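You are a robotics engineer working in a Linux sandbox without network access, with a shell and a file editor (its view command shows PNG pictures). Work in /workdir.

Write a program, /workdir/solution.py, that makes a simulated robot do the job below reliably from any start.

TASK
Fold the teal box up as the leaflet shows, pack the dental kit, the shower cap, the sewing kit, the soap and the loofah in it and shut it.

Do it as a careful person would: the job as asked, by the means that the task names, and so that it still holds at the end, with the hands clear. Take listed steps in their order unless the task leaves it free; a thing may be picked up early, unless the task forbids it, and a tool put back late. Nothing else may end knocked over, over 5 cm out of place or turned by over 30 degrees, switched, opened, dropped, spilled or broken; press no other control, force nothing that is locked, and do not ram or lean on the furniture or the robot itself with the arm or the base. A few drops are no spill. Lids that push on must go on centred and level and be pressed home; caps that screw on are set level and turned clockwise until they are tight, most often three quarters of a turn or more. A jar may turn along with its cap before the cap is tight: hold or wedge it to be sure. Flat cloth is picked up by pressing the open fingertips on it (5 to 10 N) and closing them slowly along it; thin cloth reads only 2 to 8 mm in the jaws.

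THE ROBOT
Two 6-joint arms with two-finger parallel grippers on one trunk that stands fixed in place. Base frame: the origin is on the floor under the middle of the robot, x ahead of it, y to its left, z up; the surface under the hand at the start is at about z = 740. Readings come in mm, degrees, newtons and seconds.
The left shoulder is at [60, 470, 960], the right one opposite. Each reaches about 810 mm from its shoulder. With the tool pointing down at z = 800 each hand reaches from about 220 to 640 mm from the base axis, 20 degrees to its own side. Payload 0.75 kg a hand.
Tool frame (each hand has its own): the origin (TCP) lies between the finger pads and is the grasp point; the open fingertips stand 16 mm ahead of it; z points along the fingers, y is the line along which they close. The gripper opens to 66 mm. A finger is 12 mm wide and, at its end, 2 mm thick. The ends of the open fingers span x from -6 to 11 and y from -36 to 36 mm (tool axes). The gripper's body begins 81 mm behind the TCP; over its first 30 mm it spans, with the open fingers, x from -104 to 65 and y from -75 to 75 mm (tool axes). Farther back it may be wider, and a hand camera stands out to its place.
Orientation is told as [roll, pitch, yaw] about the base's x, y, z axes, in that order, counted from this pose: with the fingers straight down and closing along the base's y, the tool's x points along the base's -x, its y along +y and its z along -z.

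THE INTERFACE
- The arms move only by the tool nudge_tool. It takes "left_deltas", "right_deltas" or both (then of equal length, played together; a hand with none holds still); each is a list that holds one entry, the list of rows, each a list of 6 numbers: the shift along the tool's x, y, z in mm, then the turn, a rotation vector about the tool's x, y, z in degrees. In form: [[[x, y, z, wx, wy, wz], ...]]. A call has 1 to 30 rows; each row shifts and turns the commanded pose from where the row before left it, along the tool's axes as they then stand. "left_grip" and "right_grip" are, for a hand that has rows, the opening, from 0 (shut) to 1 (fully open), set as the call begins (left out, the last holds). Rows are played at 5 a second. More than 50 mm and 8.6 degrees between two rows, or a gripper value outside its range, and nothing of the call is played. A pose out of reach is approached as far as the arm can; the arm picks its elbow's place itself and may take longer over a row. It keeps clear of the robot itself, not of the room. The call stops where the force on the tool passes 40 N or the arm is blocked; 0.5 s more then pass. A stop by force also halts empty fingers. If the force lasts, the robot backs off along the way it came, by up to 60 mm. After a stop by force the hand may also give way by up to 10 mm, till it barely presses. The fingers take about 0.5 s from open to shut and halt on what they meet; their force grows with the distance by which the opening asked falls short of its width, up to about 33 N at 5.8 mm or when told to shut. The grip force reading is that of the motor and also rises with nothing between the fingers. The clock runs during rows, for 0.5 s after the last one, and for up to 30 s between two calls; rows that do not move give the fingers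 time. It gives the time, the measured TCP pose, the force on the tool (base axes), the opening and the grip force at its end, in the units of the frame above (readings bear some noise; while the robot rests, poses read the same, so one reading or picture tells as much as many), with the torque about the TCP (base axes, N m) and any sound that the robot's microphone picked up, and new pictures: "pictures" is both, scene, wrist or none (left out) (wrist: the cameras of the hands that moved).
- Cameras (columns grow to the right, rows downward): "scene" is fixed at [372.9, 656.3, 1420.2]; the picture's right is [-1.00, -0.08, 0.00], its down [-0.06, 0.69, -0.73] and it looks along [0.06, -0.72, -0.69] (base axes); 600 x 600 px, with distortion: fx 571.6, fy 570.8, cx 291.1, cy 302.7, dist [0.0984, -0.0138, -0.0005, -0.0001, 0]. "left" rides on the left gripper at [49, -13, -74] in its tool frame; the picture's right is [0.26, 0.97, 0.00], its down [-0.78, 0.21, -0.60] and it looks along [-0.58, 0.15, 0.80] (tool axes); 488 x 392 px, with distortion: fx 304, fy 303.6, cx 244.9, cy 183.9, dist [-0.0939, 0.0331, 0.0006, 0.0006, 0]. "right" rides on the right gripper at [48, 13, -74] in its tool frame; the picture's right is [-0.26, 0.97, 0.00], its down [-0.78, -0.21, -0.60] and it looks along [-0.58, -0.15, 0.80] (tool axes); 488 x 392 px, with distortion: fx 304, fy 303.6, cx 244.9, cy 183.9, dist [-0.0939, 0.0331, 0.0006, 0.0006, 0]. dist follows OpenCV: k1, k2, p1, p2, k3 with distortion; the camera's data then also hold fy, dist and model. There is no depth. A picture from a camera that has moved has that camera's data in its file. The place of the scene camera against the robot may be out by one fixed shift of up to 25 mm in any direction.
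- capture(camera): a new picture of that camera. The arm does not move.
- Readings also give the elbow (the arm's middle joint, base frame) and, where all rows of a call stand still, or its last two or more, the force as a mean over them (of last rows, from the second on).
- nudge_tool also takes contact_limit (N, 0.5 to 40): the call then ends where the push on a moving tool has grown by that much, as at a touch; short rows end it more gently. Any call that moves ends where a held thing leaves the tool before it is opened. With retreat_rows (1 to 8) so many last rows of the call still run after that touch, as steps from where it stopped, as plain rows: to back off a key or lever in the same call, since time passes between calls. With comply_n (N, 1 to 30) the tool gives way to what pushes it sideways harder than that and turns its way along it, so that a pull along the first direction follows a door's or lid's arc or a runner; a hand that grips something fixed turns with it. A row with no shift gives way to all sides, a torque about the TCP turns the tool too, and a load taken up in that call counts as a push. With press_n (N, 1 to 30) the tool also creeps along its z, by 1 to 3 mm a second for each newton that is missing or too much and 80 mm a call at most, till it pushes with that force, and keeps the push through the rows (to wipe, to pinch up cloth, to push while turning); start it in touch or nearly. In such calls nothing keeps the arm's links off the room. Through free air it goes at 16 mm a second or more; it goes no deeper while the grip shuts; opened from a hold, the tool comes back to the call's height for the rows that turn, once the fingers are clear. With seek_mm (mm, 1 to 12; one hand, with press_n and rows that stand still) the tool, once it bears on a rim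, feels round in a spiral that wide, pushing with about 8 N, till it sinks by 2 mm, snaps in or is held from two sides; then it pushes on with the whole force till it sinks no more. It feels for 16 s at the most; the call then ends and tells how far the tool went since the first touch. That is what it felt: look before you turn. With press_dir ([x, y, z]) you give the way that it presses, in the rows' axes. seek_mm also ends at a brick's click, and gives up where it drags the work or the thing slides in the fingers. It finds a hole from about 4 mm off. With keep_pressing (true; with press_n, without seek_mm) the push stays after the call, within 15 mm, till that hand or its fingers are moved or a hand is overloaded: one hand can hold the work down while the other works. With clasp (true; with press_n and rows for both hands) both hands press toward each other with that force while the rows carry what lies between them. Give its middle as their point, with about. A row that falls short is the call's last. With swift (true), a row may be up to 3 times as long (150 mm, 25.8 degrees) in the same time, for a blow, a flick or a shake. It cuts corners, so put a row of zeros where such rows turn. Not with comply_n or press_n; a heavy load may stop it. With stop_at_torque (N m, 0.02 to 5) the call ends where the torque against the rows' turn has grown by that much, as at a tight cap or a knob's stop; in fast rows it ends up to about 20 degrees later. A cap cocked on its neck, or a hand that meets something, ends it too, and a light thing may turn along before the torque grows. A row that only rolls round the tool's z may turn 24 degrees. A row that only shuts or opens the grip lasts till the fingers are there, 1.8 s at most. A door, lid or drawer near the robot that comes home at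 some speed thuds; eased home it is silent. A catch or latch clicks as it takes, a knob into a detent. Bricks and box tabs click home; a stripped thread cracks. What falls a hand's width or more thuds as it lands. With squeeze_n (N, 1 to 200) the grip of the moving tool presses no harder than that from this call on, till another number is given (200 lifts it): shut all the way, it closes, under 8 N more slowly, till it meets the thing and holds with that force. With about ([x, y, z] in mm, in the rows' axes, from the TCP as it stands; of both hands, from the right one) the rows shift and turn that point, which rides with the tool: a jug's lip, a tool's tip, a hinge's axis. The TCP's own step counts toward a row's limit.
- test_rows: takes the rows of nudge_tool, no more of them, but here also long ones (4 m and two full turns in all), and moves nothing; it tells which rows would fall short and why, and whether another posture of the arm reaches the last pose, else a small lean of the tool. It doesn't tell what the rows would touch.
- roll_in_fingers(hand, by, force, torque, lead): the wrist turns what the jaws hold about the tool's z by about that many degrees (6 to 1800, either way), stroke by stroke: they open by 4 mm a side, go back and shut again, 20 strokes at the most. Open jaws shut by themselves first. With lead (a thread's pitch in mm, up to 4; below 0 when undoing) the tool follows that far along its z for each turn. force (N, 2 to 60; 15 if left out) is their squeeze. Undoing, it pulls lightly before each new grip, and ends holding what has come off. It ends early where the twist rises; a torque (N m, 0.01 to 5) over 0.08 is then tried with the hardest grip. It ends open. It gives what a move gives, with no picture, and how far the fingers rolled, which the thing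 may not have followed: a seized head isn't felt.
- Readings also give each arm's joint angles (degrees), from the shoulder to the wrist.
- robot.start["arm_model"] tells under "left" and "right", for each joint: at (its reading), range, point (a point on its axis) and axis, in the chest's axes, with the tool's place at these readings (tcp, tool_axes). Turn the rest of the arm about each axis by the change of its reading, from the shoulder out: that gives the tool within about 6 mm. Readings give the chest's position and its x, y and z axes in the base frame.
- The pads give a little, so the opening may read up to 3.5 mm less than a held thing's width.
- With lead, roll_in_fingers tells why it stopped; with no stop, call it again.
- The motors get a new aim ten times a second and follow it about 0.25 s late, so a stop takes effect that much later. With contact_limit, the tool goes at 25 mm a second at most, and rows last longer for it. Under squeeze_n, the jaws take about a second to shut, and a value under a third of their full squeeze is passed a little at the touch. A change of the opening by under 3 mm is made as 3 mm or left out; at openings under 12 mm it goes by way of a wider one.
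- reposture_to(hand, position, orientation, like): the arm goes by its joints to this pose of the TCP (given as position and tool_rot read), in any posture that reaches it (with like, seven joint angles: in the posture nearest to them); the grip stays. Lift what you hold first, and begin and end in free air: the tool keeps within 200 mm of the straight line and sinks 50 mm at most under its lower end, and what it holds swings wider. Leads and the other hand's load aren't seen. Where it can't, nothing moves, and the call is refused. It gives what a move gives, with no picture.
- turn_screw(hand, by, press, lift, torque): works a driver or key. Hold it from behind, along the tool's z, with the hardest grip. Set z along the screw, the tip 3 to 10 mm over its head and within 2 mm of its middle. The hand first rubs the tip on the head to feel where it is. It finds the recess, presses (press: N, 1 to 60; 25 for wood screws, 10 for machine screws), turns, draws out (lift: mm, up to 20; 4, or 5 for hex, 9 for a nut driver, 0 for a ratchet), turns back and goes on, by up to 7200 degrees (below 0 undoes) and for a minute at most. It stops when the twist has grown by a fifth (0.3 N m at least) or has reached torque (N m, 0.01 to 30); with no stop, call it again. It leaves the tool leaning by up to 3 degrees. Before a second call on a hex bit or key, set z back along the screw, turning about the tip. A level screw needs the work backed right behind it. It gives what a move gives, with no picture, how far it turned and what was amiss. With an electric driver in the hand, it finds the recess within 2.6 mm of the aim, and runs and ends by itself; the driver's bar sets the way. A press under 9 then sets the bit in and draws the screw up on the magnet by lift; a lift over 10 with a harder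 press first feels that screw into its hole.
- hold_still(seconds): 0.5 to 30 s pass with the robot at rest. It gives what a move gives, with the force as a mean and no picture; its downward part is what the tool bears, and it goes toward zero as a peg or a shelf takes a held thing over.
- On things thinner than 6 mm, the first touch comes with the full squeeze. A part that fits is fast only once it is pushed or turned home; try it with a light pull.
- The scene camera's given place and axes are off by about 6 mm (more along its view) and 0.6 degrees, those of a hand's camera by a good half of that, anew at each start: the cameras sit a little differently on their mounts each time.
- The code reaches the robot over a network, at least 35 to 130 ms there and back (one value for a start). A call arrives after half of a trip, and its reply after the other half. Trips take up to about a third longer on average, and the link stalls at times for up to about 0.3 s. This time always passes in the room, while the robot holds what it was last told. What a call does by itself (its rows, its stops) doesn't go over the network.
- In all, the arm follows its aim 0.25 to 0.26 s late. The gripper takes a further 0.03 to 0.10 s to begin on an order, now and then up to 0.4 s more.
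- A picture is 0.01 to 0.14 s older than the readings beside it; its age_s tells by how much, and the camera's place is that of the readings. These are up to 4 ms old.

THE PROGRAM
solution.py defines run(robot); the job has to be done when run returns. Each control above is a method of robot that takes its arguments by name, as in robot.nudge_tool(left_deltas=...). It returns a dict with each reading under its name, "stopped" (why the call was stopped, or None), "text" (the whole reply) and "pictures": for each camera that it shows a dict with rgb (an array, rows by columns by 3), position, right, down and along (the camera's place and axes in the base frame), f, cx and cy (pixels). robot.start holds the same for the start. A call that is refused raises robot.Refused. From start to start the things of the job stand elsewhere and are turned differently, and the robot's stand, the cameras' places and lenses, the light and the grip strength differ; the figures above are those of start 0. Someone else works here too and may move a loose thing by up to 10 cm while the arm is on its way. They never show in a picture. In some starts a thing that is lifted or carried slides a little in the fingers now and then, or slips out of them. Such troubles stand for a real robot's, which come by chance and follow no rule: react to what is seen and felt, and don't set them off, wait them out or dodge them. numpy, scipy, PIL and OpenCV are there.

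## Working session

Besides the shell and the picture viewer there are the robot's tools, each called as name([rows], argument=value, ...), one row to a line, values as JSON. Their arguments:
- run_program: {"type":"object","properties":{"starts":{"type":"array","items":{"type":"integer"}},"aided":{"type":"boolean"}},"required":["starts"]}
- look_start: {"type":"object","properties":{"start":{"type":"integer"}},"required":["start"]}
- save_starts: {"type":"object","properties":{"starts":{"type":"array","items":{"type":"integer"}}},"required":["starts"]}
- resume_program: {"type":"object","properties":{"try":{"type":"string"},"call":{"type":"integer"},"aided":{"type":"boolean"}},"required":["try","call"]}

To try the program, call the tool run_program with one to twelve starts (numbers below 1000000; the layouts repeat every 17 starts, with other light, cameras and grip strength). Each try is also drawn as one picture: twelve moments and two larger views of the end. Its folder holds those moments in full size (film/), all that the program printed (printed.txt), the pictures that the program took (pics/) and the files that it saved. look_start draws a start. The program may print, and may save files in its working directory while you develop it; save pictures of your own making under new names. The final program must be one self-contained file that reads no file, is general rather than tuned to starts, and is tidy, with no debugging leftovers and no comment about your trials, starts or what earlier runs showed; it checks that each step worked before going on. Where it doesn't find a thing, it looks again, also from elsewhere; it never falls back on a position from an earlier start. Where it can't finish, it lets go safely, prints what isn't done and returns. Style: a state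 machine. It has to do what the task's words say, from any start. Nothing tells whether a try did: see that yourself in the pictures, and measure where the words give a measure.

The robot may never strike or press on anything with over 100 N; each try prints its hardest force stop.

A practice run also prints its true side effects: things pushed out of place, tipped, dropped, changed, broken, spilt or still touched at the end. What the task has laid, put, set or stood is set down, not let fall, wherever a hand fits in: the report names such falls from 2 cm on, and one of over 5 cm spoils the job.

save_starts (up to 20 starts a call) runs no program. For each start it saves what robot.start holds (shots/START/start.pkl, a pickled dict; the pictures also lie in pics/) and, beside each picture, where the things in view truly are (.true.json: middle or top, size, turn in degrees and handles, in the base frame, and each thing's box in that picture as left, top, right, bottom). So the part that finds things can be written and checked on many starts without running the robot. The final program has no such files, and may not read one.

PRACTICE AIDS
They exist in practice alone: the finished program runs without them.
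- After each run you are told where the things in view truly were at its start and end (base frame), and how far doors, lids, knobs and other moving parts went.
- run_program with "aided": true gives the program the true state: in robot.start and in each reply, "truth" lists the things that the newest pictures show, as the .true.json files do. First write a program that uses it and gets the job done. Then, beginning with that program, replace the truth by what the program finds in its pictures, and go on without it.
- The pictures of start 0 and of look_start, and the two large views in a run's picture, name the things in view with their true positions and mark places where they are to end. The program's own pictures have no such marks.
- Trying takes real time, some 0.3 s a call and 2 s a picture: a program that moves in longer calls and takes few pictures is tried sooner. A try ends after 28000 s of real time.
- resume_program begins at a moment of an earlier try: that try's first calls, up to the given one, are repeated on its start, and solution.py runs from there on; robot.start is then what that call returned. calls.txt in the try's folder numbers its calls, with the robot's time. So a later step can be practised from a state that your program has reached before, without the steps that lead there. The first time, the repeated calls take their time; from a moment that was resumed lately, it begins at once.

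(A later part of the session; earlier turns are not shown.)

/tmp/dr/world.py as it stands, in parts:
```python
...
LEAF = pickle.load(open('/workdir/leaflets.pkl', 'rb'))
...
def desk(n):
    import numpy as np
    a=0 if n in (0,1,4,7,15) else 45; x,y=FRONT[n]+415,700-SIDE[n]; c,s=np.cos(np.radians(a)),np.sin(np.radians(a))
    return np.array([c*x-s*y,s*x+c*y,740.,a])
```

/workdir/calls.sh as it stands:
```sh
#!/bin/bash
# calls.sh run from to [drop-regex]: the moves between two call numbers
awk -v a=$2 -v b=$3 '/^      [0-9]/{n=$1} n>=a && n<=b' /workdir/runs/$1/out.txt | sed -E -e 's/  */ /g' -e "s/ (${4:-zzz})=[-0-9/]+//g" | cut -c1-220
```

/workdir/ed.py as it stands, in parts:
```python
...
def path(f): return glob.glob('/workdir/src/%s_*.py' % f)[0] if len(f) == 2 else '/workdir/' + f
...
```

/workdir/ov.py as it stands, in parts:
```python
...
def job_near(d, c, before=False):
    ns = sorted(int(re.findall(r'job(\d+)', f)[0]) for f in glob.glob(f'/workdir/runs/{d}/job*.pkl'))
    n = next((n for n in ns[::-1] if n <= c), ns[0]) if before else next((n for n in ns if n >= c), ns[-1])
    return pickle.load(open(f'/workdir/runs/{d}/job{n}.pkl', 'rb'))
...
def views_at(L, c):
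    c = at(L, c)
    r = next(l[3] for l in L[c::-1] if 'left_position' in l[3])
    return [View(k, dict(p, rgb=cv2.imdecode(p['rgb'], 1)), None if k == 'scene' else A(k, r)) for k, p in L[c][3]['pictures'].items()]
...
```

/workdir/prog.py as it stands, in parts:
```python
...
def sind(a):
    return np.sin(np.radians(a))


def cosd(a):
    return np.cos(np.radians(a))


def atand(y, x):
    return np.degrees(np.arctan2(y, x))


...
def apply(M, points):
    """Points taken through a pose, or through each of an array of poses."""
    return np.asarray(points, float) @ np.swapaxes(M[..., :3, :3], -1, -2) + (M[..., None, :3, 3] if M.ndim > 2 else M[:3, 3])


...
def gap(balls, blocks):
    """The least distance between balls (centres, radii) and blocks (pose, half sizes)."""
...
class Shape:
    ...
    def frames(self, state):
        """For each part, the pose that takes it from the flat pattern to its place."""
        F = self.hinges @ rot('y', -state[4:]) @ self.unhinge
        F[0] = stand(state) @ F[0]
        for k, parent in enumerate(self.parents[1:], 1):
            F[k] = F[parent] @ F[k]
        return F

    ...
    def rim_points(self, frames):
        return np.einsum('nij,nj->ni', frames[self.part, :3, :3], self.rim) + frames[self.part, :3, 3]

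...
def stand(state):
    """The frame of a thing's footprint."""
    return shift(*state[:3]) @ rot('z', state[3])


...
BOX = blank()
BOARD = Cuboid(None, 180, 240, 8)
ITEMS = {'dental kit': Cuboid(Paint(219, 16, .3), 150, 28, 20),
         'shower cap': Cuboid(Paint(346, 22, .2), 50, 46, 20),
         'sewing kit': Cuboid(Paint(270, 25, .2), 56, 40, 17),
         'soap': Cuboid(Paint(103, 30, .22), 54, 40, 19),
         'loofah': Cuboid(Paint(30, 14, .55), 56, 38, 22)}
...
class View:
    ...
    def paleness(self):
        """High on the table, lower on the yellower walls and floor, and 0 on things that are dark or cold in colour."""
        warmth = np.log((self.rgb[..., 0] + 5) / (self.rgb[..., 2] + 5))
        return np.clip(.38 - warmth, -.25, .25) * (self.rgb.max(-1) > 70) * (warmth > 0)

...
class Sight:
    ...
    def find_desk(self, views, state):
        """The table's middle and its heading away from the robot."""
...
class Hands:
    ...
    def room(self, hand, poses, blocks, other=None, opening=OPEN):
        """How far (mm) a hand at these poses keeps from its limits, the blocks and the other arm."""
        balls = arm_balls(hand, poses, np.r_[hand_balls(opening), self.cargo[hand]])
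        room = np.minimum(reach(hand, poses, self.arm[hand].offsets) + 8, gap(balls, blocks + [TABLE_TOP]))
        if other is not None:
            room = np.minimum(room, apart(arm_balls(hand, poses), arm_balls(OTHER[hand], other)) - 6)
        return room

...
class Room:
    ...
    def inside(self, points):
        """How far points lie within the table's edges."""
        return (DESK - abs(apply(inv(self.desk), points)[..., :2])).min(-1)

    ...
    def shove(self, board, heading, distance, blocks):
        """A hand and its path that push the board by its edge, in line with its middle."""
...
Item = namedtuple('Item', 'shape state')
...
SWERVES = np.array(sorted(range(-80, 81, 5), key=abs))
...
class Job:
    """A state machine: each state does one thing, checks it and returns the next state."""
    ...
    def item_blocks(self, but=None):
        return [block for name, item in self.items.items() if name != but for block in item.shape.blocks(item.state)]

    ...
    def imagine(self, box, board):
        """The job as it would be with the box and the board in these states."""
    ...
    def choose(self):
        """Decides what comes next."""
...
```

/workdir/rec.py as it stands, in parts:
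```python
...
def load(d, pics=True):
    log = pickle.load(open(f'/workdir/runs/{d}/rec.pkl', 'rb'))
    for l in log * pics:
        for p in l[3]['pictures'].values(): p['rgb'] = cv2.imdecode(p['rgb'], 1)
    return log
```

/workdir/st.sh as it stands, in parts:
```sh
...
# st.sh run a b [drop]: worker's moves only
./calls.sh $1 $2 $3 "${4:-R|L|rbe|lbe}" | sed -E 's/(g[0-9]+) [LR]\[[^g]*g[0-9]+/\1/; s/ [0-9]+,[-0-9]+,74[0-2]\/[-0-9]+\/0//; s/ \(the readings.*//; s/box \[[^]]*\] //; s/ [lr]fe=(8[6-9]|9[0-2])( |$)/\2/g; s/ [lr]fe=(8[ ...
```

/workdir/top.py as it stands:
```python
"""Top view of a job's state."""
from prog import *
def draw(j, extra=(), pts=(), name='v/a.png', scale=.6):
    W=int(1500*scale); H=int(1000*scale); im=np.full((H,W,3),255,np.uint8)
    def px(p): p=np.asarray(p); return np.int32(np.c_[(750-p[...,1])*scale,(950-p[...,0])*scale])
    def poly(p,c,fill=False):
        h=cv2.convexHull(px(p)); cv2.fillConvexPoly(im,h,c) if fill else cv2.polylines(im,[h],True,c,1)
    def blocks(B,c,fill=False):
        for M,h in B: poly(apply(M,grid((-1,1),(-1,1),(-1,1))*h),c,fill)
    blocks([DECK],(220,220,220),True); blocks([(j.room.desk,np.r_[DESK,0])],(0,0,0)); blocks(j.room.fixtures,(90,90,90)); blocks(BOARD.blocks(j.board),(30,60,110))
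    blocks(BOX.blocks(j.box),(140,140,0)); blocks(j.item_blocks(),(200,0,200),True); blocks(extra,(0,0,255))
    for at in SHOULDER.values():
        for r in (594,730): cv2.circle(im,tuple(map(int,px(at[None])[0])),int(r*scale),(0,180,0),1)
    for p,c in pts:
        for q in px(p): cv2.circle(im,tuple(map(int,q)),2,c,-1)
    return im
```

View /workdir/v/a.png

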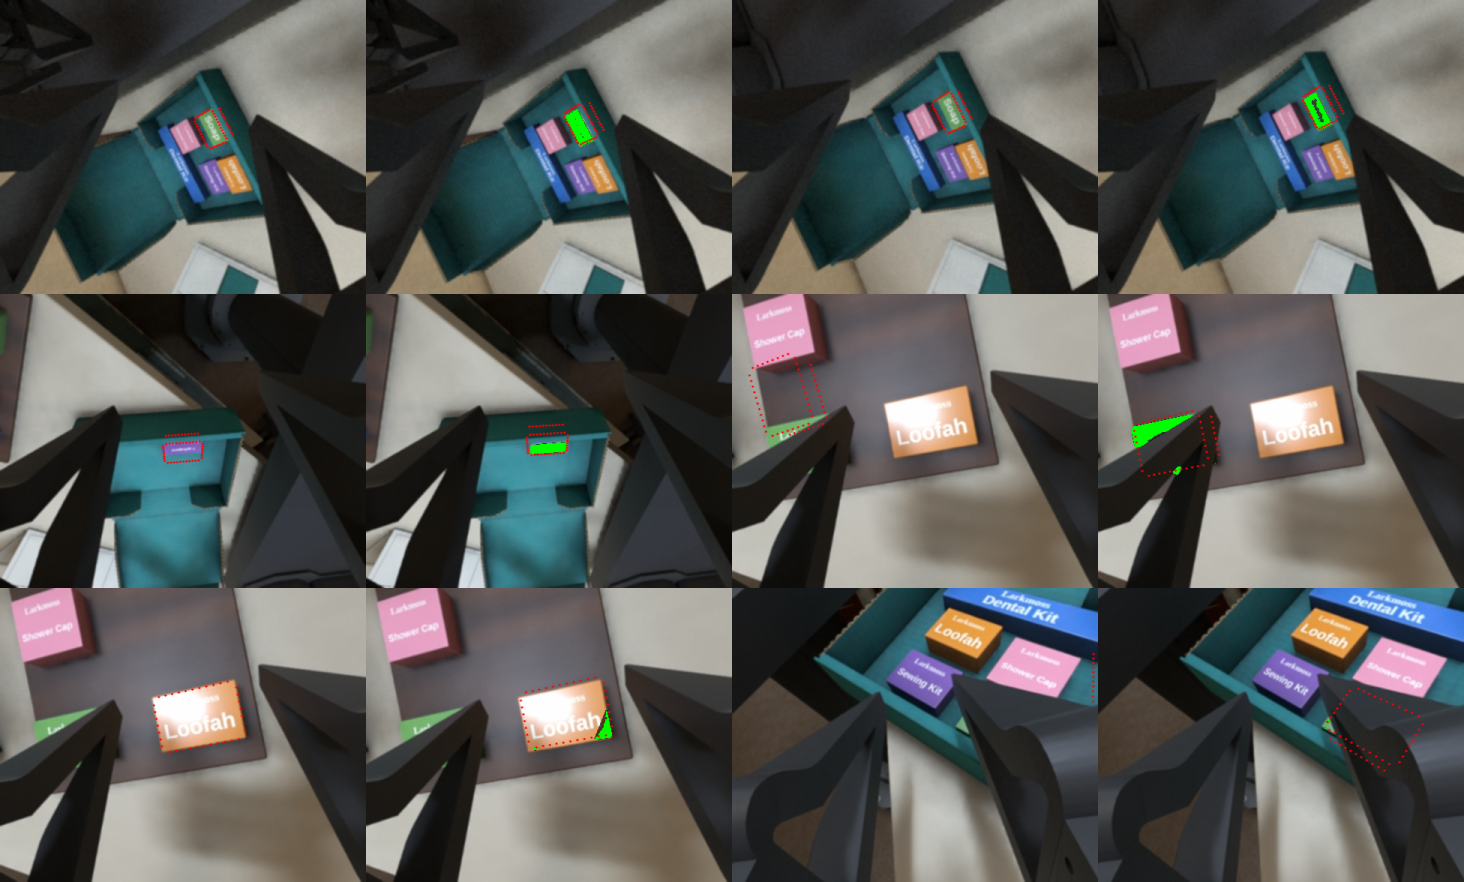

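```bash
cd /workdir && ./calls.sh 079_start9 40 58 | sed -E 's/ \(the readings.*//' | cut -c1-150 | grep -A2 -B1 -E 'STOP|right:'; ./calls.sh 079_start9 84 106 'R|rfe|rbe' | sed -E 's/ \(the readings.*//' | grep -v -E 'see [0-9]+ (dental|shower|sewing|soap|loofah)'| cut -c1-150; ./calls.sh 079_start0 313 322 'fr|to|in|R|L|rfe|rbe|lfe|lbe'; grep -n 'board' runs/079_start2/out.txt | cut -c1-150; python3 - <<'E'
import rec
for l in rec.load('079_start0',False):
    if 313<l[0]<345 and 'out of reach' in l[3]['text']: print(l[0],[x for x in l[3]['text'].split('\n') if 'out of reach' in x], l[3]['left_joint angles'], l[3]['right_joint angles'])
E
```

```text
 46 L[-64 9 40] e[1 1 1] F[2 7 12] g66 R[-158 2 12] e[3 -2 5] F[7 3 23] g0 308,270,741/55/0 R=139 rfe=-7 rbe=-7
 STOP stopped in row 3 (left hand): the force on the tool passed its limit at 40 N
 47 L[-64 6 38] e[0 0 0] F[2 -3 5] g65 R[-159 3 13] e[0 0 0] F[-1 -1 3] g0 308,270,741/55/0 R=146 rfe=-31 rbe=-31
 48 L[-65 6 33] e[5 -1 5] F[2 -1 22] g65 R[-161 5 12] e[0 1 5] F[5 2 21] g0 308,270,741/55/0 R=152 rfe=-48 rbe=-48
 85 L[-93 -110 215] e[0 0 -3] F[1 7 -1] g66 R[-120 -358 228] e[-1 -3 2] F[11 -2 0] g66 310,269,742/55/0
 see 88 board [542.3 4.6 740. -67.7] ('err', array([ 0.3, -1.4]), np.float64(0.3))
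 89 L[-53 -231 55] e[3 0 -2] F[0 -2 3] g0 R[-618 -456 244] e[-1 2 0] F[3 -5 0] g66 310,269,742/55/0
 90 L[-52 -231 32] e[4 1 0] F[0 -2 2] g0 310,269,742/55/0
 91 L[-60 -234 5] e[-4 -1 3] F[2 8 8] g0 310,269,742/55/0
 92 L[-60 -234 5] e[-4 -2 2] F[1 3 9] g0 310,269,742/55/0
 STOP stopped in row 3 (left hand): the force on the tool passed its limit at 40 N
 93 L[-63 -241 5] e[0 0 0] F[0 -4 0] g0 310,269,742/55/0
Trouble: stopped in row 3 (left hand): the force on the tool passed its limit at 40 N
 94 R[-619 -454 244] e[0 1 0] F[2 -3 1] g66 310,269,742/55/0
 95 R[-618 -456 264] e[1 -1 0] F[0 -2 -4] g66 310,269,742/55/0
 96 L[-62 -241 6] e[0 0 1] F[-1 -4 -6] g14 310,269,742/55/0
 97 L[-61 -241 125] e[1 0 9] F[0 -1 -6] g14 310,269,742/55/0
== 98 t166 real291 review
 99 L[-4 42 224] e[1 4 0] F[-3 -6 0] g66 R[-212 -90 220] e[2 2 1] F[-9 0 0] g66 310,269,742/55/0
 see 102 box [311. 267.7 54.8 0. ] err [ 1. -1.3] -0.2 tilt 0 moved 1
== 102 t169 real306 move_box
Trouble: no place for the fold left
 103 L[-3 45 223] e[1 2 -1] F[-3 -6 -1] g66 310,269,742/55/0
 104 L[-4 45 243] e[0 2 -1] F[-1 0 -4] g66 310,269,742/55/0
 105 R[-213 -90 220] e[-1 0 0] F[-9 1 0] g66 310,269,742/55/0
 106 R[-213 -90 237] e[-1 0 -3] F[2 0 -3] g66 310,269,742/55/0
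Not done: left, right_front_ear, left_front_ear, right_back_ear, left_back_ear, front, inner, tabs, back, right_wing, left_wing, flap, dental kit, sho
== end 106 t188 real331 ['right']
 314 R[-120 245 51] e[1 1 2] F[11 13 1] g66 353,166,789/176/34 ba=34
 315 L[61 220 38] e[1 0 3] F[5 -14 1] g0 353,166,789/176/34 ba=34
 see 318 box [354.1 178.3 175.4 32.7] err [ 1.1 12.3] -0.6 tilt 34 moved 1 ba=33/34
 319 L[61 221 7] e[1 1 3] F[4 -11 2] g0 353,166,789/176/34 ba=34
 STOP out of reach
 320 L[61 222 4] e[0 0 0] F[1 -5 18] g0 353,166,789/176/34 ba=34
Trouble: out of reach
 321 R[-120 246 50] e[1 0 -1] F[-12 -14 -2] g66 353,166,789/176/34 ba=34
 322 R[-121 246 116] e[0 0 2] F[1 2 -3] g66 353,166,789/176/34 ba=34
33:   see 27 board [536.2 -70.7 740.  -25. ] ('err', array([6.2, 0.3]), np.float64(0.0))
34:Trouble: the board cannot be brought to a better place
320 ["left hand out of reach, approached as far as the arm can: row 3 (row 3: the arm would meet the robot's body; short by 9.0 mm and 1.0 degrees)"] [73.0, 62.4, 0.0, 46.7, -16.9, 80.8, -152.2] [45.0, 60.4, 0.0, 39.8, 1.2, 85.6, -50.1]
339 ["left hand out of reach, approached as far as the arm can: row 3 (row 3: the arm would meet the robot's body; short by 10.0 mm and 1.0 degrees)"] [73.3, 61.8, 0.0, 47.7, -16.8, 80.1, -151.7] [45.5, 60.8, 0.0, 39.0, 1.1, 85.7, -49.7]
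```

```bash
cd /workdir && cat > jl.py <<'E'
"""load a saved job for offline planning"""
from ov import *
import top
def job(d, c, before=True):
    j = Job.__new__(Job); j.__dict__.update(job_near(d, c, before)); j.items = {k: Item(ITEMS[k], s) for k, s in j.items.items()}; j.choose(); return j
E
python3 - <<'E'
from jl import *
j=job('079_start2',22)
x,y=j.board[:2]-j.box[:2]; print(atand(y,x), j.board)
for d in (120,100,80,60,40):
    o=[]
    for h in np.sort(atand(y,x)+SWERVES):
        goal=j.board+d*np.array([cosd(h),sind(h),0,0,0]); then=j.imagine(j.box,goal); rim=BOARD.rim_points(BOARD.frames(goal))
        c=[j.room.inside(goal[:3])>70, gap((rim,0),j.room.fixtures+BOX.blocks(j.box))>20, bool(j.room.shove(j.board,h,d,j.item_blocks()+BOX.blocks(j.box))), bool(j.room.shove(goal,h+180,d,then.item_blocks()))]
        o.append('%d:%s'%(h,''.join(a for a,b in zip('igfb',c) if not b)))
    print(d,*o)
cv2.imwrite('v/a.png',top.draw(j,scale=.45))
E
grep '^19 ' dream.txt | cut -c1-200
```

```text
-46.09837108280508 [537.4 -72.8 740.  -25.1   0. ]
120 -126:if -121:if -116:if -111:if -106:if -101:if -96:if -91:if -86:if -81:ifb -76:ifb -71:ifb -66:ifb -61:ifb -56:ifb -51:ib -46:ib -41:ib -36:ib -31:ib -26:ib -21:ib -16:ib -11:ib -6:ib -1:ib 3:ib 8:ifb 13:ifb 18:ifb 23:ifb 28:ifb 33:ifb
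100 -126:i -121:i -116:i -111:i -106:i -101:if -96:if -91:if -86:i -81:ifb -76:ifb -71:ifb -66:ifb -61:ifb -56:ifb -51:i -46:i -41:ib -36:ib -31:ib -26:ib -21:ib -16:ib -11:ib -6:ib -1:ib 3:ib 8:ifb 13:ifb 18:ifb 23:ifb 28:ifb 33:ifb
80 -126:i -121:i -116:i -111:i -106:i -101:if -96:i -91:i -86:i -81:ifb -76:ifb -71:ifb -66:ifb -61:ifb -56:ifb -51:i -46:i -41:i -36:ib -31:i -26:ib -21:ib -16:ib -11:ib -6:ib -1:ib 3:ib 8:ifb 13:ifb 18:ifb 23:ifb 28:ifb 33:ifb
60 -126:i -121:i -116:i -111:i -106:i -101:i -96:i -91:i -86:i -81:ifb -76:ifb -71:ifb -66:ifb -61:ifb -56:ifb -51:i -46:i -41:i -36:i -31:i -26:i -21:ib -16:ib -11:ib -6:ib -1:ib 3:ib 8:ifb 13:ifb 18:ifb 23:ifb 28:ifb 33:ifb
40 -126:i -121:i -116:i -111:i -106:i -101:i -96:i -91:i -86:i -81:ifb -76:ifb -71:ifb -66:ifb -61:ifb -56:ifb -51:i -46:i -41:i -36:i -31:i -26:i -21:i -16:ib -11:ib -6:ib -1:ib 3:ib 8:ifb 13:ifb 18:ifb 23:ifb 28:ifb 33:ifb
19 r:L28 ->[274 194 43  0] board[ 83 -86] push:r30 left0 l> ->[386 98 61  0] l:R28 rfe:L28 lfe:R28 lbe:R21 l> ->[354 82 19  0] rbe:L28 f:R28 i:R28 t:L28 b:R28 l> ->[578 -46 49 36] rw:L28 lw:R28 f:L28 
```

View /workdir/v/a.png

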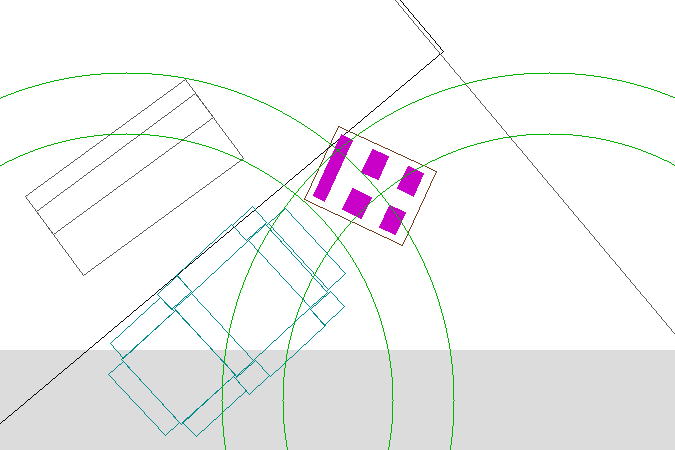

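```bash
cd /workdir && cat > vd.py <<'E'
"""desk finder on recorded surveys"""
from jl import *
import world, os
def survey_views(d):
    L=rec.load(d,False); J=job_near(d,0); caps=[l[0] for l in L if l[3]['pictures'] and l[0]<=J['calls']]
    V=[v for c in caps for v in views_at(L,c)]; sc=[v for v in V if v.camera=='scene']
    return [v for v in V if v.camera!='scene']+sc[-1:], job(d,0,False)
if __name__=='__main__':
  for d in sorted(os.path.basename(f) for p in sys.argv[1:] for f in glob.glob('runs/'+p+'*')):
    V,j=survey_views(d); n=int(d.split('start')[1])%17; t=world.desk(n); lf=np.array([*world.LEAF[n][:2],TABLE,world.LEAF[n][2]])
    e=j.sight.find_desk(V,np.r_[apply(stand(lf),(0,-130,0)),lf[3]+90],*[[lf,j.box,j.board]][:j.sight.find_desk.__code__.co_argcount-3])
    F=inv(stand(t)); b=apply(F,BOARD.rim_points(BOARD.frames(j.board))); x=apply(F,BOX.rim_points(BOX.frames(j.box)))
    print(d,apply(F,e[:3])[:2].round(),round(e[3]-t[3],1),'leaflet',apply(F,lf[:3])[:2].round(),round(lf[3]+90-t[3]),'board',apply(F,j.board[:3])[:2].round(),round(b[:,0].min()+415),'box',apply(F,j.box[:3])[:2].round(),round(x[:,0].min()+415))
E
python3 vd.py 077 079; python3 - <<'E'
from vd import *
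V,j=survey_views('079_start2')
ims=[]
for v in V[2:12:2]+V[-1:]:
    ims+=[cv2.resize(np.uint8(v.rgb[...,::-1]),(366,294)), cv2.resize(cv2.cvtColor(np.uint8(v.paleness()*500+128),cv2.COLOR_GRAY2BGR),(366,294))]
cv2.imwrite('v/a.png',np.vstack([np.hstack(ims[i:i+4]) for i in (0,4,8)]))
E
```

```text
077_start1 [ 3. -5.] 0.4 leaflet [87.  2.] -10 board [-271. -425.] 19 box [-232.   -2.] -7
077_start16 [-12.  12.] 2.1 leaflet [117.  48.] 3 board [-231. -436.] 42 box [-223.  -77.] -79
077_start3 [-43.  18.] -0.1 leaflet [ 97. -57.] 7 board [-299. -371.] 23 box [-271.  -21.] -25
077_start5 [-12.  -6.] 0.7 leaflet [119.   6.] 5 board [-277. -377.] 43 box [-300.  -16.] -41
079_start0 [-30.  10.] 0.2 leaflet [62. -2.] -15 board [-252. -372.] 37 box [-278.  -45.] -23
079_start1 [ 3. -7.] 0.4 leaflet [87.  2.] -10 board [-270. -425.] 19 box [-232.   -2.] -7
079_start10 [12. 11.] 0.8 leaflet [ 204. -115.] 19 board [-261. -409.] 39 box [-212.   32.] 45
079_start13 [26. 34.] -1.8 leaflet [124.  53.] -1 board [-164. -314.] 115 box [-266.   -7.] -41
079_start2 [315. -28.] -4.5 leaflet [126.  -8.] -10 board [-254. -361.] 21 box [-246.    7.] 13
079_start3 [-44.  22.] -0.1 leaflet [ 97. -57.] 7 board [-299. -371.] 24 box [-271.  -21.] -25
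079_start6 [-7. 10.] -0.0 leaflet [174. -50.] -3 board [-270. -394.] 16 box [-226.  -51.] 35
079_start9 [-23.  18.] -0.2 leaflet [ 67. -90.] 9 board [-273. -331.] 0 box [-245.   22.] -13
```

View /workdir/v/a.png

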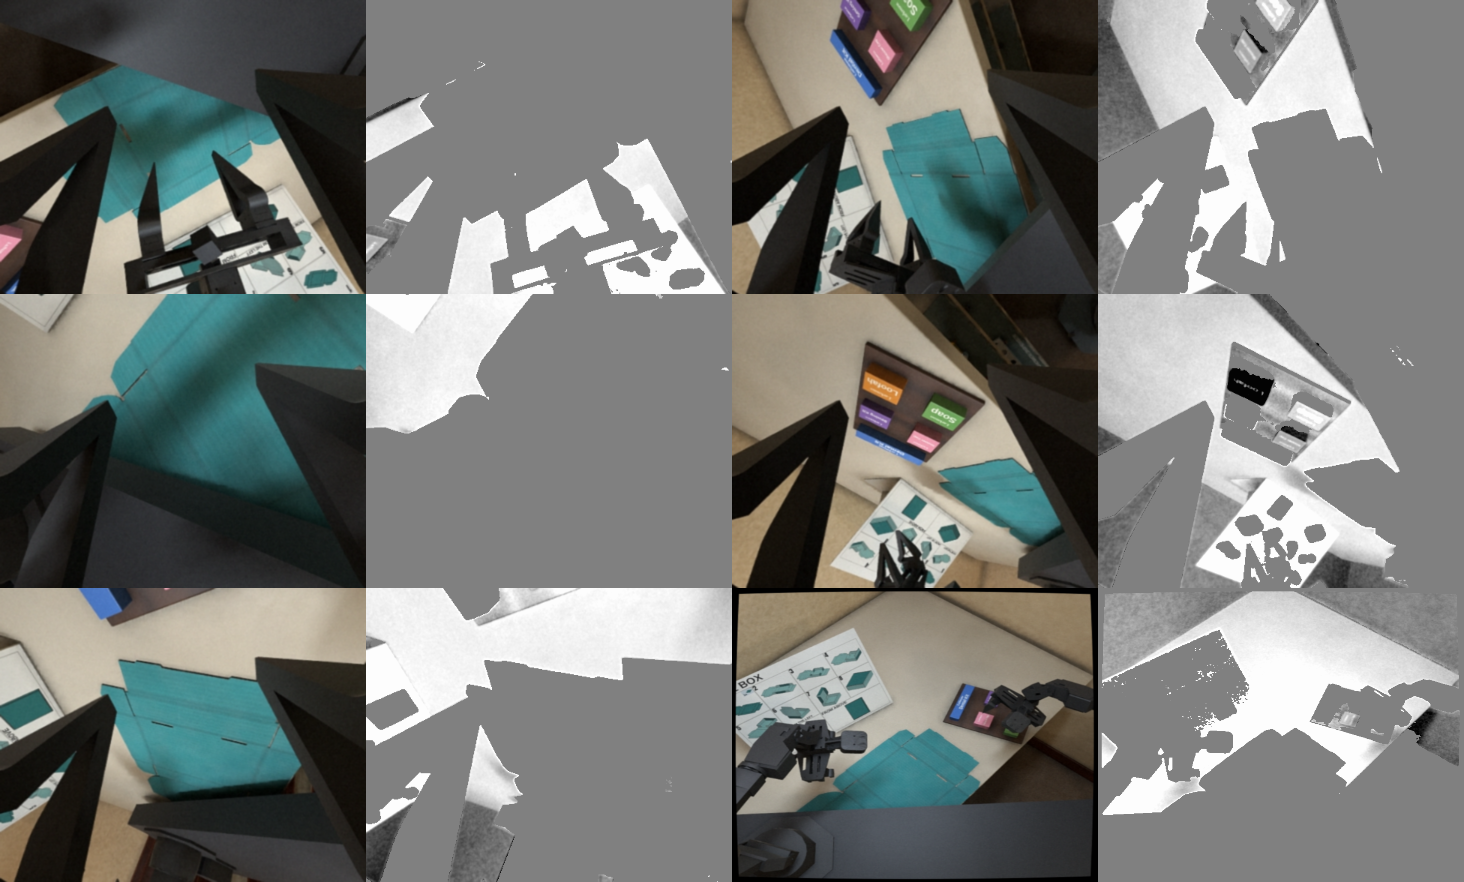

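```bash
cd /workdir && ls && wc -l src/* && cat build.sh && cat src/p1_geometry.py src/p2_shapes.py
```

```text
__pycache__
an1.py
an10.py
an11.py
an2.py
an3.py
an4.py
an5.py
an6.py
an7.py
an8.py
an9.py
bg.sh
brief.sh
build.sh
calls.sh
cfg.json
core.py
d1.txt
d2.txt
dev.py
dev_solution.py
devjob.py
dream.py
dream.txt
dreams
drift.py
drift2.py
dv.py
ed.py
exp1.py
f1.py
f2.py
f3.py
fake.py
fing.py
flow.sh
good077.py
hold.py
jl.py
l2.sh
last.sh
lay.py
layouts.pkl
leaflets.pkl
lib.py
mont.py
o1
o2
odd.py
ov.py
patch1.py
ph.py
pics
plan.pkl
prog.py
rec.py
runs
sh.py
shots
shuts.py
sk.py
sk2.py
sk3.py
solution.py
src
src_077b
st.sh
start0
stats.py
t1.py
t10.py
t10.txt
t11.py
t2.py
t3.py
t4.py
t5.py
t6.py
t7.py
t8.py
t9.py
top.py
tv.py
v
vb.py
vd.py
vi.py
world.py
   215 src/p1_geometry.py
   181 src/p2_shapes.py
   203 src/p3_vision.py
   230 src/p4_motion.py
   211 src/p5_strokes.py
   365 src/p6_plan.py
   123 src/p7_pack.py
   596 src/p8_job.py
  2124 total
#!/bin/bash
cd /workdir; python3 - <<'PY'
import glob
open('prog.py','w').write('\n\n'.join(open(f).read() for f in sorted(glob.glob('src/p*.py'))))
PY
python3 -c "import prog"
"""Folds the teal mailer box, packs the five sundries into it and shuts it.

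Lengths are in mm, angles in degrees, forces in N. Poses are 4x4 matrices.
"""
import contextlib
import copy
import itertools
from collections import Counter, namedtuple

import cv2
import numpy as np
from scipy.ndimage import map_coordinates
from scipy.sparse import csgraph, csr_matrix
from scipy.spatial import cKDTree
from scipy.spatial.transform import Rotation

TABLE = 740.0
HANDS = ('left', 'right')
OTHER = {'left': 'right', 'right': 'left'}


class Failed(Exception):
    """A step did not work out."""


class Hopeless(Failed):
    """Trying again would not help."""


class Blocked(Failed):
    """A move was stopped or fell short."""


# ------------------------------------------------------------------ geometry

inv = np.linalg.inv


def sind(a):
    return np.sin(np.radians(a))


def cosd(a):
    return np.cos(np.radians(a))


def atand(y, x):
    return np.degrees(np.arctan2(y, x))


def wrap(a):
    return (a + 180) % 360 - 180


def norm(v):
    return np.sqrt(np.einsum('...i,...i', v, v))


def grid(*axes):
    return np.stack(np.meshgrid(*axes, indexing='ij'), -1).reshape(-1, len(axes)).astype(float)


def rot(axis, deg):
    """A turn, or an array of them, about 'x', 'y' or 'z'."""
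    i, j = {'x': (1, 2), 'y': (2, 0), 'z': (0, 1)}[axis]
    M = np.zeros(np.shape(deg) + (4, 4)) + np.eye(4)
    M[..., i, i] = M[..., j, j] = cosd(deg)
    M[..., j, i] = sind(deg)
    M[..., i, j] = -M[..., j, i]
    return M


def shift(x=0., y=0., z=0.):
    """A shift, or an array of them."""
    M = np.zeros(np.broadcast(x, y, z).shape + (4, 4)) + np.eye(4)
    M[..., 0, 3], M[..., 1, 3], M[..., 2, 3] = x, y, z
    return M


def rigid(position, axes):
    M = shift(*position)
    M[:3, :3] = axes
    return M


def twist(v):
    """The pose made of a shift and a rotation vector."""
    return rigid(v[:3], Rotation.from_rotvec(v[3:6], degrees=True).as_matrix())


def untwist(M):
    return np.r_[M[:3, 3], Rotation.from_matrix(M[:3, :3]).as_rotvec(degrees=True)]


def apply(M, points):
    """Points taken through a pose, or through each of an array of poses."""
    return np.asarray(points, float) @ np.swapaxes(M[..., :3, :3], -1, -2) + (M[..., None, :3, 3] if M.ndim > 2 else M[:3, 3])


def line(A, B, mm=25., deg=6., least=1):
    """Poses from A (left out) to B in equal steps."""
    d = untwist(inv(A) @ B)
    n = max(least, int(np.ceil(max(norm(d[:3]) / mm, norm(d[3:]) / deg) - 1e-9)))
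    return [A @ twist(d * (i + 1) / n) for i in range(n)]


def gap(balls, blocks):
    """The least distance between balls (centres, radii) and blocks (pose, half sizes)."""
    centres, radii = balls
    least = np.full(centres.shape[:-2], 99.)
    for pose, half in blocks:
        d = abs((centres - pose[:3, 3]) @ pose[:3, :3]) - half
        deepest = np.maximum(np.maximum(d[..., 0], d[..., 1]), d[..., 2])
        least = np.minimum(least, (np.where(deepest < 0, deepest, norm(np.maximum(d, 0))) - radii).min(-1))
    return least


# ------------------------------------------------------------------ the arms

SHOULDER = {'left': np.array([60., 470, 960]), 'right': np.array([60., -470, 960])}
UPPER_ARM, FOREARM, HAND, ELBOW_SET = 305.9, 300.0, 199.7, 11.3
TIP, OPEN = 16.0, 66.0
DOWN = np.diag([-1., 1., -1., 1.])
DECK = (shift(-328, 0, 336), np.array([500., 1000, 500]))
COLUMN = (shift(z=500), np.array([80., 80, 500]))
BODY = [DECK] + [(shift(*at[:2], 900), np.array([110., 110, 250])) for at in SHOULDER.values()]
TABLE_TOP = (shift(z=TABLE - 500), np.array([2000., 2000, 500]))


def mirrored(balls, middle):
    return np.r_[balls, np.multiply(balls, [1, -1, 1, 1]), middle].astype(float)


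# Balls (x, y, z, radius in the tool frame) over the hull that the robot keeps clear of itself.
HULL = mirrored([[0, 35, 3, 11], [15, 55, -13, 0], [24, 56, -45, 5], [-25, 55, -39, 3], [27, 69, -77, 0], [-17, 69, -74, 5],
                 [-3, 73, -91, 8], [0, 28, -90, 8], [0, 42, -35, 12], [54, 21, -84, 6]],
                [[-96, 0, -115, 21], [-60, 0, -125, 14], [-25, 0, -141, 11], [0, 0, -125, 20], [2, 0, -166, 34], [1, 0, -206, 30]])


def hand_balls(opening):
    """Balls over the hand itself at this opening."""
    w = opening / 2
    return mirrored([[0, w + 2, 7, 7], [0, w + 4, -12, 11], [0, w + 8, -35, 17], [0, w + 12, -58, 23], [0, 60, -90, 17],
                     [0, 28, -92, 18], [46, 13, -88, 19]],
                    [[-86, 0, -120, 28], [-45, 0, -125, 22], [0, 0, -125, 38], [0, 0, -165, 36], [0, 0, -205, 42]])


def placed(balls, M):
    return apply(M, balls[:, :3]), balls[:, 3]


def solve(hand, M):
    """Joint angles, elbow and wrist for tool poses."""
    wrist = M[..., :3, 3] - HAND * M[..., :3, 2]
    w = wrist - SHOULDER[hand]
    head = np.arctan2(w[..., 1], w[..., 0])
    bend = np.arccos(np.clip((norm(w) ** 2 - UPPER_ARM ** 2 - FOREARM ** 2) / (2 * UPPER_ARM * FOREARM), -1, 1))
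    up = np.arctan2(norm(w[..., :2]), w[..., 2]) - np.arctan2(FOREARM * np.sin(bend), UPPER_ARM + FOREARM * np.cos(bend))
    c, s = np.cos(head)[..., None], np.sin(head)[..., None]
    elbow = SHOULDER[hand] + UPPER_ARM * np.concatenate([np.sin(up)[..., None] * c, np.sin(up)[..., None] * s, np.cos(up)[..., None]], -1)
    out, Y = c * M[..., 0, :3] + s * M[..., 1, :3], c * M[..., 1, :3] - s * M[..., 0, :3]
    c, s = np.cos(up + bend)[..., None], np.sin(up + bend)[..., None]
    X, Z = c * out - s * M[..., 2, :3], s * out + c * M[..., 2, :3]
    q = np.stack([head, up, bend, np.arctan2(Y[..., 2], X[..., 2]), np.arccos(np.clip(Z[..., 2], -1, 1)), np.arctan2(Z[..., 1], -Z[..., 0])], -1)
    return np.degrees(q) + [0, -ELBOW_SET, ELBOW_SET, 0, 0, 0], elbow, wrist


def ik(hand, M):
    return solve(hand, M)[0]


def links(hand, q):
    """The frames of waist, elbow, forearm, wrist and tool at these joint angles."""
    q = np.moveaxis(np.asarray(q, float), -1, 0)
    waist = shift(*SHOULDER[hand]) @ rot('z', q[0])
    elbow = waist @ rot('y', q[1] + ELBOW_SET) @ shift(z=UPPER_ARM)
    fore = elbow @ rot('y', q[2] - ELBOW_SET) @ shift(z=FOREARM) @ rot('z', q[3])
    wrist = fore @ rot('y', q[4])
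    return waist, elbow, fore, wrist, wrist @ rot('z', q[5]) @ shift(z=HAND)


def fk(hand, q):
    return links(hand, q)[-1]


def arm_balls(hand, M, balls=HULL):
    """Balls over hand, forearm and upper arm."""
    _, elbow, wrist = solve(hand, M)
    t = np.arange(1, 7)[:, None] / 6
    fore = wrist[..., None, :] + t * (elbow - wrist)[..., None, :]
    upper = elbow[..., None, :] + t[:4] * (SHOULDER[hand] - elbow)[..., None, :]
    return np.concatenate([apply(M, balls[:, :3]), fore, upper], -2), np.r_[balls[:, 3], [33] * 5, 48, [38] * 4]


def reach(hand, M, offsets):
    """The room (about mm) left to the ends of the joints and to the robot's body, for an arm whose joints are off by the offsets."""
    q, _, wrist = solve(hand, M)
    q, span = q - offsets, norm(wrist - SHOULDER[hand])
    joints = np.minimum.reduce([596 - span, span - 170, 3 * (67.5 - q[..., 1]), 3 * (150 - abs(q[..., 3])),
                                3 * (121 - q[..., 4]), 3 * (q[..., 4] - 12), 3 * (167 - abs(q[..., 5]))])
    body = np.array(gap(placed(HULL, M), BODY) + 8)
    near = (joints > -10) & (body > 0) & (body < 60)
    body[near] = np.minimum(body[near], gap(placed(HULL, fk(hand, q[near])), BODY))
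    return np.minimum(joints + 10, body)


def unbroken(hand, paths):
    """Whether the joints can follow these paths without a jump."""
    return (abs(np.diff(ik(hand, paths), axis=-2)) < 90).all((-1, -2))


def apart(first, second):
    """The room between two sets of balls, less what the robot keeps between its arms."""
    (A, a), (B, b) = first, second
    return (norm(A[..., :, None, :] - B[..., None, :, :]) - a[:, None] - b).min((-1, -2)) - 10
# ------------------------------------------------------------------ the things

class Shape:
    """Convex slabs on hinges. Each part: (parent, hinge point and heading, outline when all lie flat).

    A state holds x, y, z, yaw, the tilt about the first hinge, and one angle for each hinged part.
    """

    def __init__(self, paint, thick, parts):
        self.paint, self.thick, self.names = paint, thick, list(parts)
        self.parents = [self.names.index(p) if p else None for p, _, _ in parts.values()]
        self.hinges = np.array([shift(x, y, thick / 2) @ rot('z', a) for _, (x, y, a), _ in parts.values()])
        self.unhinge = inv(self.hinges)
        self.outlines = [cv2.convexHull(np.float32(o))[:, 0].astype(float) for _, _, o in parts.values()]
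        self.sides = np.zeros((len(parts), max(map(len, self.outlines)), 3))
        rim = []
        for k, outline in enumerate(self.outlines):
            for i, (a, b) in enumerate(zip(outline, np.roll(outline, -1, 0))):
                length = norm(b - a)
                out = np.array([b[1] - a[1], a[0] - b[0]]) / length
                self.sides[k, i] = *out, -out @ a
                n = int((length - 4) / min(8, np.ptp(outline, axis=0).max() / 12))
                rim += [[k, *(a + (b - a) * t), z, *out, 0] for t in (np.arange(n) + 1) / (n + 1) for z in (0, thick)]
        rim = np.array(rim)
        self.part, self.rim, self.outward = rim[:, 0].astype(int), rim[:, 1:4], rim[:, 4:]

    def index(self, name):
        """Where a state holds this value or the angle of this part."""
        return (['x', 'y', 'z', 'yaw', 'tilt'] + self.names[1:]).index(name)

    def state(self, base=None, **values):
        s = np.r_[0, 0, TABLE, np.zeros(len(self.names) + 1)] if base is None else base.copy()
        for name, value in values.items():
            s[self.index(name)] = value
        return s

    def modes(self, **sigmas):
        """Ways in which a state may be off, each by its own amount."""
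        return [self.state(0 * self.state(), **{name: sigma}) for name, sigma in sigmas.items()]

    def frames(self, state):
        """For each part, the pose that takes it from the flat pattern to its place."""
        F = self.hinges @ rot('y', -state[4:]) @ self.unhinge
        F[0] = stand(state) @ F[0]
        for k, parent in enumerate(self.parents[1:], 1):
            F[k] = F[parent] @ F[k]
        return F

    def crease(self, state, name):
        """The frame of a part's crease: on the parent's lower face, x across it and out, z up."""
        k = self.names.index(name)
        return self.frames(state)[self.parents[k]] @ self.hinges[k] @ shift(z=-self.thick / 2)

    def blocks(self, state, skip=()):
        return [(F @ shift(*(o.min(0) + o.max(0)) / 2, self.thick / 2), np.r_[np.ptp(o, axis=0), self.thick] / 2)
                for F, o, name in zip(self.frames(state), self.outlines, self.names) if name not in skip]

    def rim_points(self, frames):
        return np.einsum('nij,nj->ni', frames[self.part, :3, :3], self.rim) + frames[self.part, :3, 3]

    def covers(self, frames, eye, rays):
        """Which of the rays from the eye meet the shape."""
        start = np.einsum('kji,kj->ki', frames[:, :3, :3], eye - frames[:, :3, 3])[:, None]
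        way = rays @ frames[:, :3, :3]
        far = (self.thick / 2 - start[..., 2:]) / (way[..., 2:] + 1e-12)
        hit = start + far * way
        hit[..., 2] = 1
        return (((hit @ np.swapaxes(self.sides, 1, 2)).max(-1) <= 0) & (far[..., 0] > 0)).any(0)

    def silhouette(self, frames, eye):
        """The rim points at which the eye sees the paint end: their numbers, and the way out across the line of sight."""
        R, points = frames[self.part, :3, :3], self.rim_points(frames)
        side, face = np.einsum('nij,nj->ni', R, self.outward), R[..., 2] * np.sign(self.rim[:, 2:] - 1e-3)
        sight = points - eye
        n = np.flatnonzero((sight * face).sum(1) <= 0)
        out = across(np.cross(side[n], face[n]), sight[n], side[n])
        free = ~self.covers(frames, eye, sight[n] + 4 * out)
        return n[free], out[free]


def across(edges, sight, sides):
    """Unit vectors square to edges and to the lines of sight, toward the given sides."""
    out = np.cross(edges, sight)
    return out * (np.sign((out * sides).sum(1)) / (norm(out) + 1e-9))[:, None]


def stand(state):
    """The frame of a thing's footprint."""
    return shift(*state[:3]) @ rot('z', state[3])


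def carried(state, old, new):
    """A state that goes along with another thing's move on the table."""
    return np.r_[apply(stand(new) @ inv(stand(old)), state[:3])[:2], state[2], state[3] + new[3] - old[3], state[4:]]


def unplaced(state):
    """A state in the frame of its own footprint."""
    return np.r_[np.zeros(4), state[4:]]


def span(x, y0, y1, x1=None):
    """An outline from y0 to y1 that reaches x to both sides (x1 at the far end)."""
    return [(-x, y0), (x, y0), (x1 or x, y1), (-(x1 or x), y1)]


class Cuboid(Shape):
    def __init__(self, paint, length, width, height):
        super().__init__(paint, height, {'body': (None, (0, 0, 0), span(length / 2, -width / 2, width / 2))})
        self.size = np.array([length, width, height], float)

    def silhouette(self, frames, eye):
        """The foot of the sides that the eye sees and, since these may lie in shadow, the whole rim of the top."""
        sight, side = self.rim_points(frames) - eye, self.outward @ frames[0, :3, :3].T
        n = np.flatnonzero((self.rim[:, 2] > 0) | ((sight * side).sum(1) < 0))
        return n, across(np.cross(side[n], [0, 0, 1]), sight[n], side[n])


def blank():
    """The box's pattern: x to the right, y toward the lid, the origin under the middle of the base."""
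    parts = {'base': (None, (0, 86.5, -90), span(101.5, -86.5, 86.5)),
             'front': ('base', (0, -86.5, -90), span(101.5, -86.5, -137.6)),
             'top': ('front', (0, -137.6, -90), span(98.5, -137.6, -144.4)),
             'inner': ('top', (0, -144.4, -90), span(98.5, -144.4, -194.3, 96.5)),
             'back': ('base', (0, 86.5, 90), span(101.5, 86.5, 137.6)),
             'lid': ('back', (0, 137.6, 90), span(97.5, 137.6, 300.7)),
             'flap': ('lid', (0, 300.7, 90), span(92, 300.7, 344, 80))}
    for name, s in (('right', 1), ('left', -1)):
        parts[name] = ('base', (101.5 * s, 0, 90 - 90 * s), [(x * s, y) for x in (101.5, 153) for y in (-83, 83)])
        for end, e in (('front', -1), ('back', 1)):
            outline = ((104.5, 83), (151, 83), (151, 122), (141, 143), (104.5, 143))
            parts[f'{name}_{end}_ear'] = (name, (101.5 * s, 83 * e, 90 * e), [(x * s, y * e) for x, y in outline])
        outline = ((97, 143), (105, 144), (118, 156), (131, 173), (140.3, 190), (140.3, 277), (97, 294.5))
        parts[f'{name}_wing'] = ('lid', (97 * s, 233, 90 - 90 * s), [(x * s, y) for x, y in outline])
    return Shape(Paint(183, 22, .22, False), 3., parts)


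def bends(state, locked):
    """The ways in which the creases of the box in this state may be off."""
    bent = {name: 8 for name in BOX.names[1:]
            if name not in locked and abs(state[BOX.index(name.split('_')[0] if 'ear' in name else name)]) > 5}
    linked = []
    if 20 < state[BOX.index('top')] + state[BOX.index('inner')] < 140:
        linked.append(BOX.modes(top=15, inner=-15))
    if state[4]:
        linked.append(BOX.modes(tilt=bent.pop('back', 8), back=8))
    elif 'back' in bent:
        bent.setdefault('lid', 3)
    return BOX.modes(**bent) + list(map(sum, linked))


# A hue, how far it may be off, the least saturation, and whether it is a small glossy pack's.
Paint = namedtuple('Paint', 'hue slack saturation glossy', defaults=[True])

BOX = blank()
BOARD = Cuboid(None, 180, 240, 8)
ITEMS = {'dental kit': Cuboid(Paint(219, 16, .3), 150, 28, 20),
         'shower cap': Cuboid(Paint(346, 22, .2), 50, 46, 20),
         'sewing kit': Cuboid(Paint(270, 25, .2), 56, 40, 17),
         'soap': Cuboid(Paint(103, 30, .22), 54, 40, 19),
         'loofah': Cuboid(Paint(30, 14, .55), 56, 38, 22)}

# The leaflet's face, with points on it that lie in its teal drawings and between them.
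LEAFLET_FACE = shift(y=-96.5) @ rot('x', 60)
LEAFLET_PAINT = Paint(165, 42, .1, False)
LEAFLET_INK = [(x + d, y) for x, y in ((-101, 48), (101, 30), (101, 62), (-152, 142), (-54, 130), (52, 126), (152, 143),
                                       (-152, 218), (-52, 227), (52, 226), (152, 228)) for d in (-14, 14)]
LEAFLET_PAPER = [(x, y) for x in (-180, -25, 40, 170) for y in (25, 70)] + [(x, y) for x in (-100, 0, 100) for y in (115, 190, 280)]


DESK = np.array([415., 700.])


def walls(pose, distances):
    """Blocks for walls round a point, at a distance for each heading."""
    return [(pose @ rot('z', heading) @ shift(far + 500), np.array([500., 2000, 2000])) for heading, far in distances.items()]


def leaflet_blocks(pose, slack):
    return [(pose @ LEAFLET_FACE @ shift(y=150), np.array([210., 150, 0]) + slack),
            (pose @ shift(y=55, z=130), np.array([210., 42, 130]) + slack)]
```

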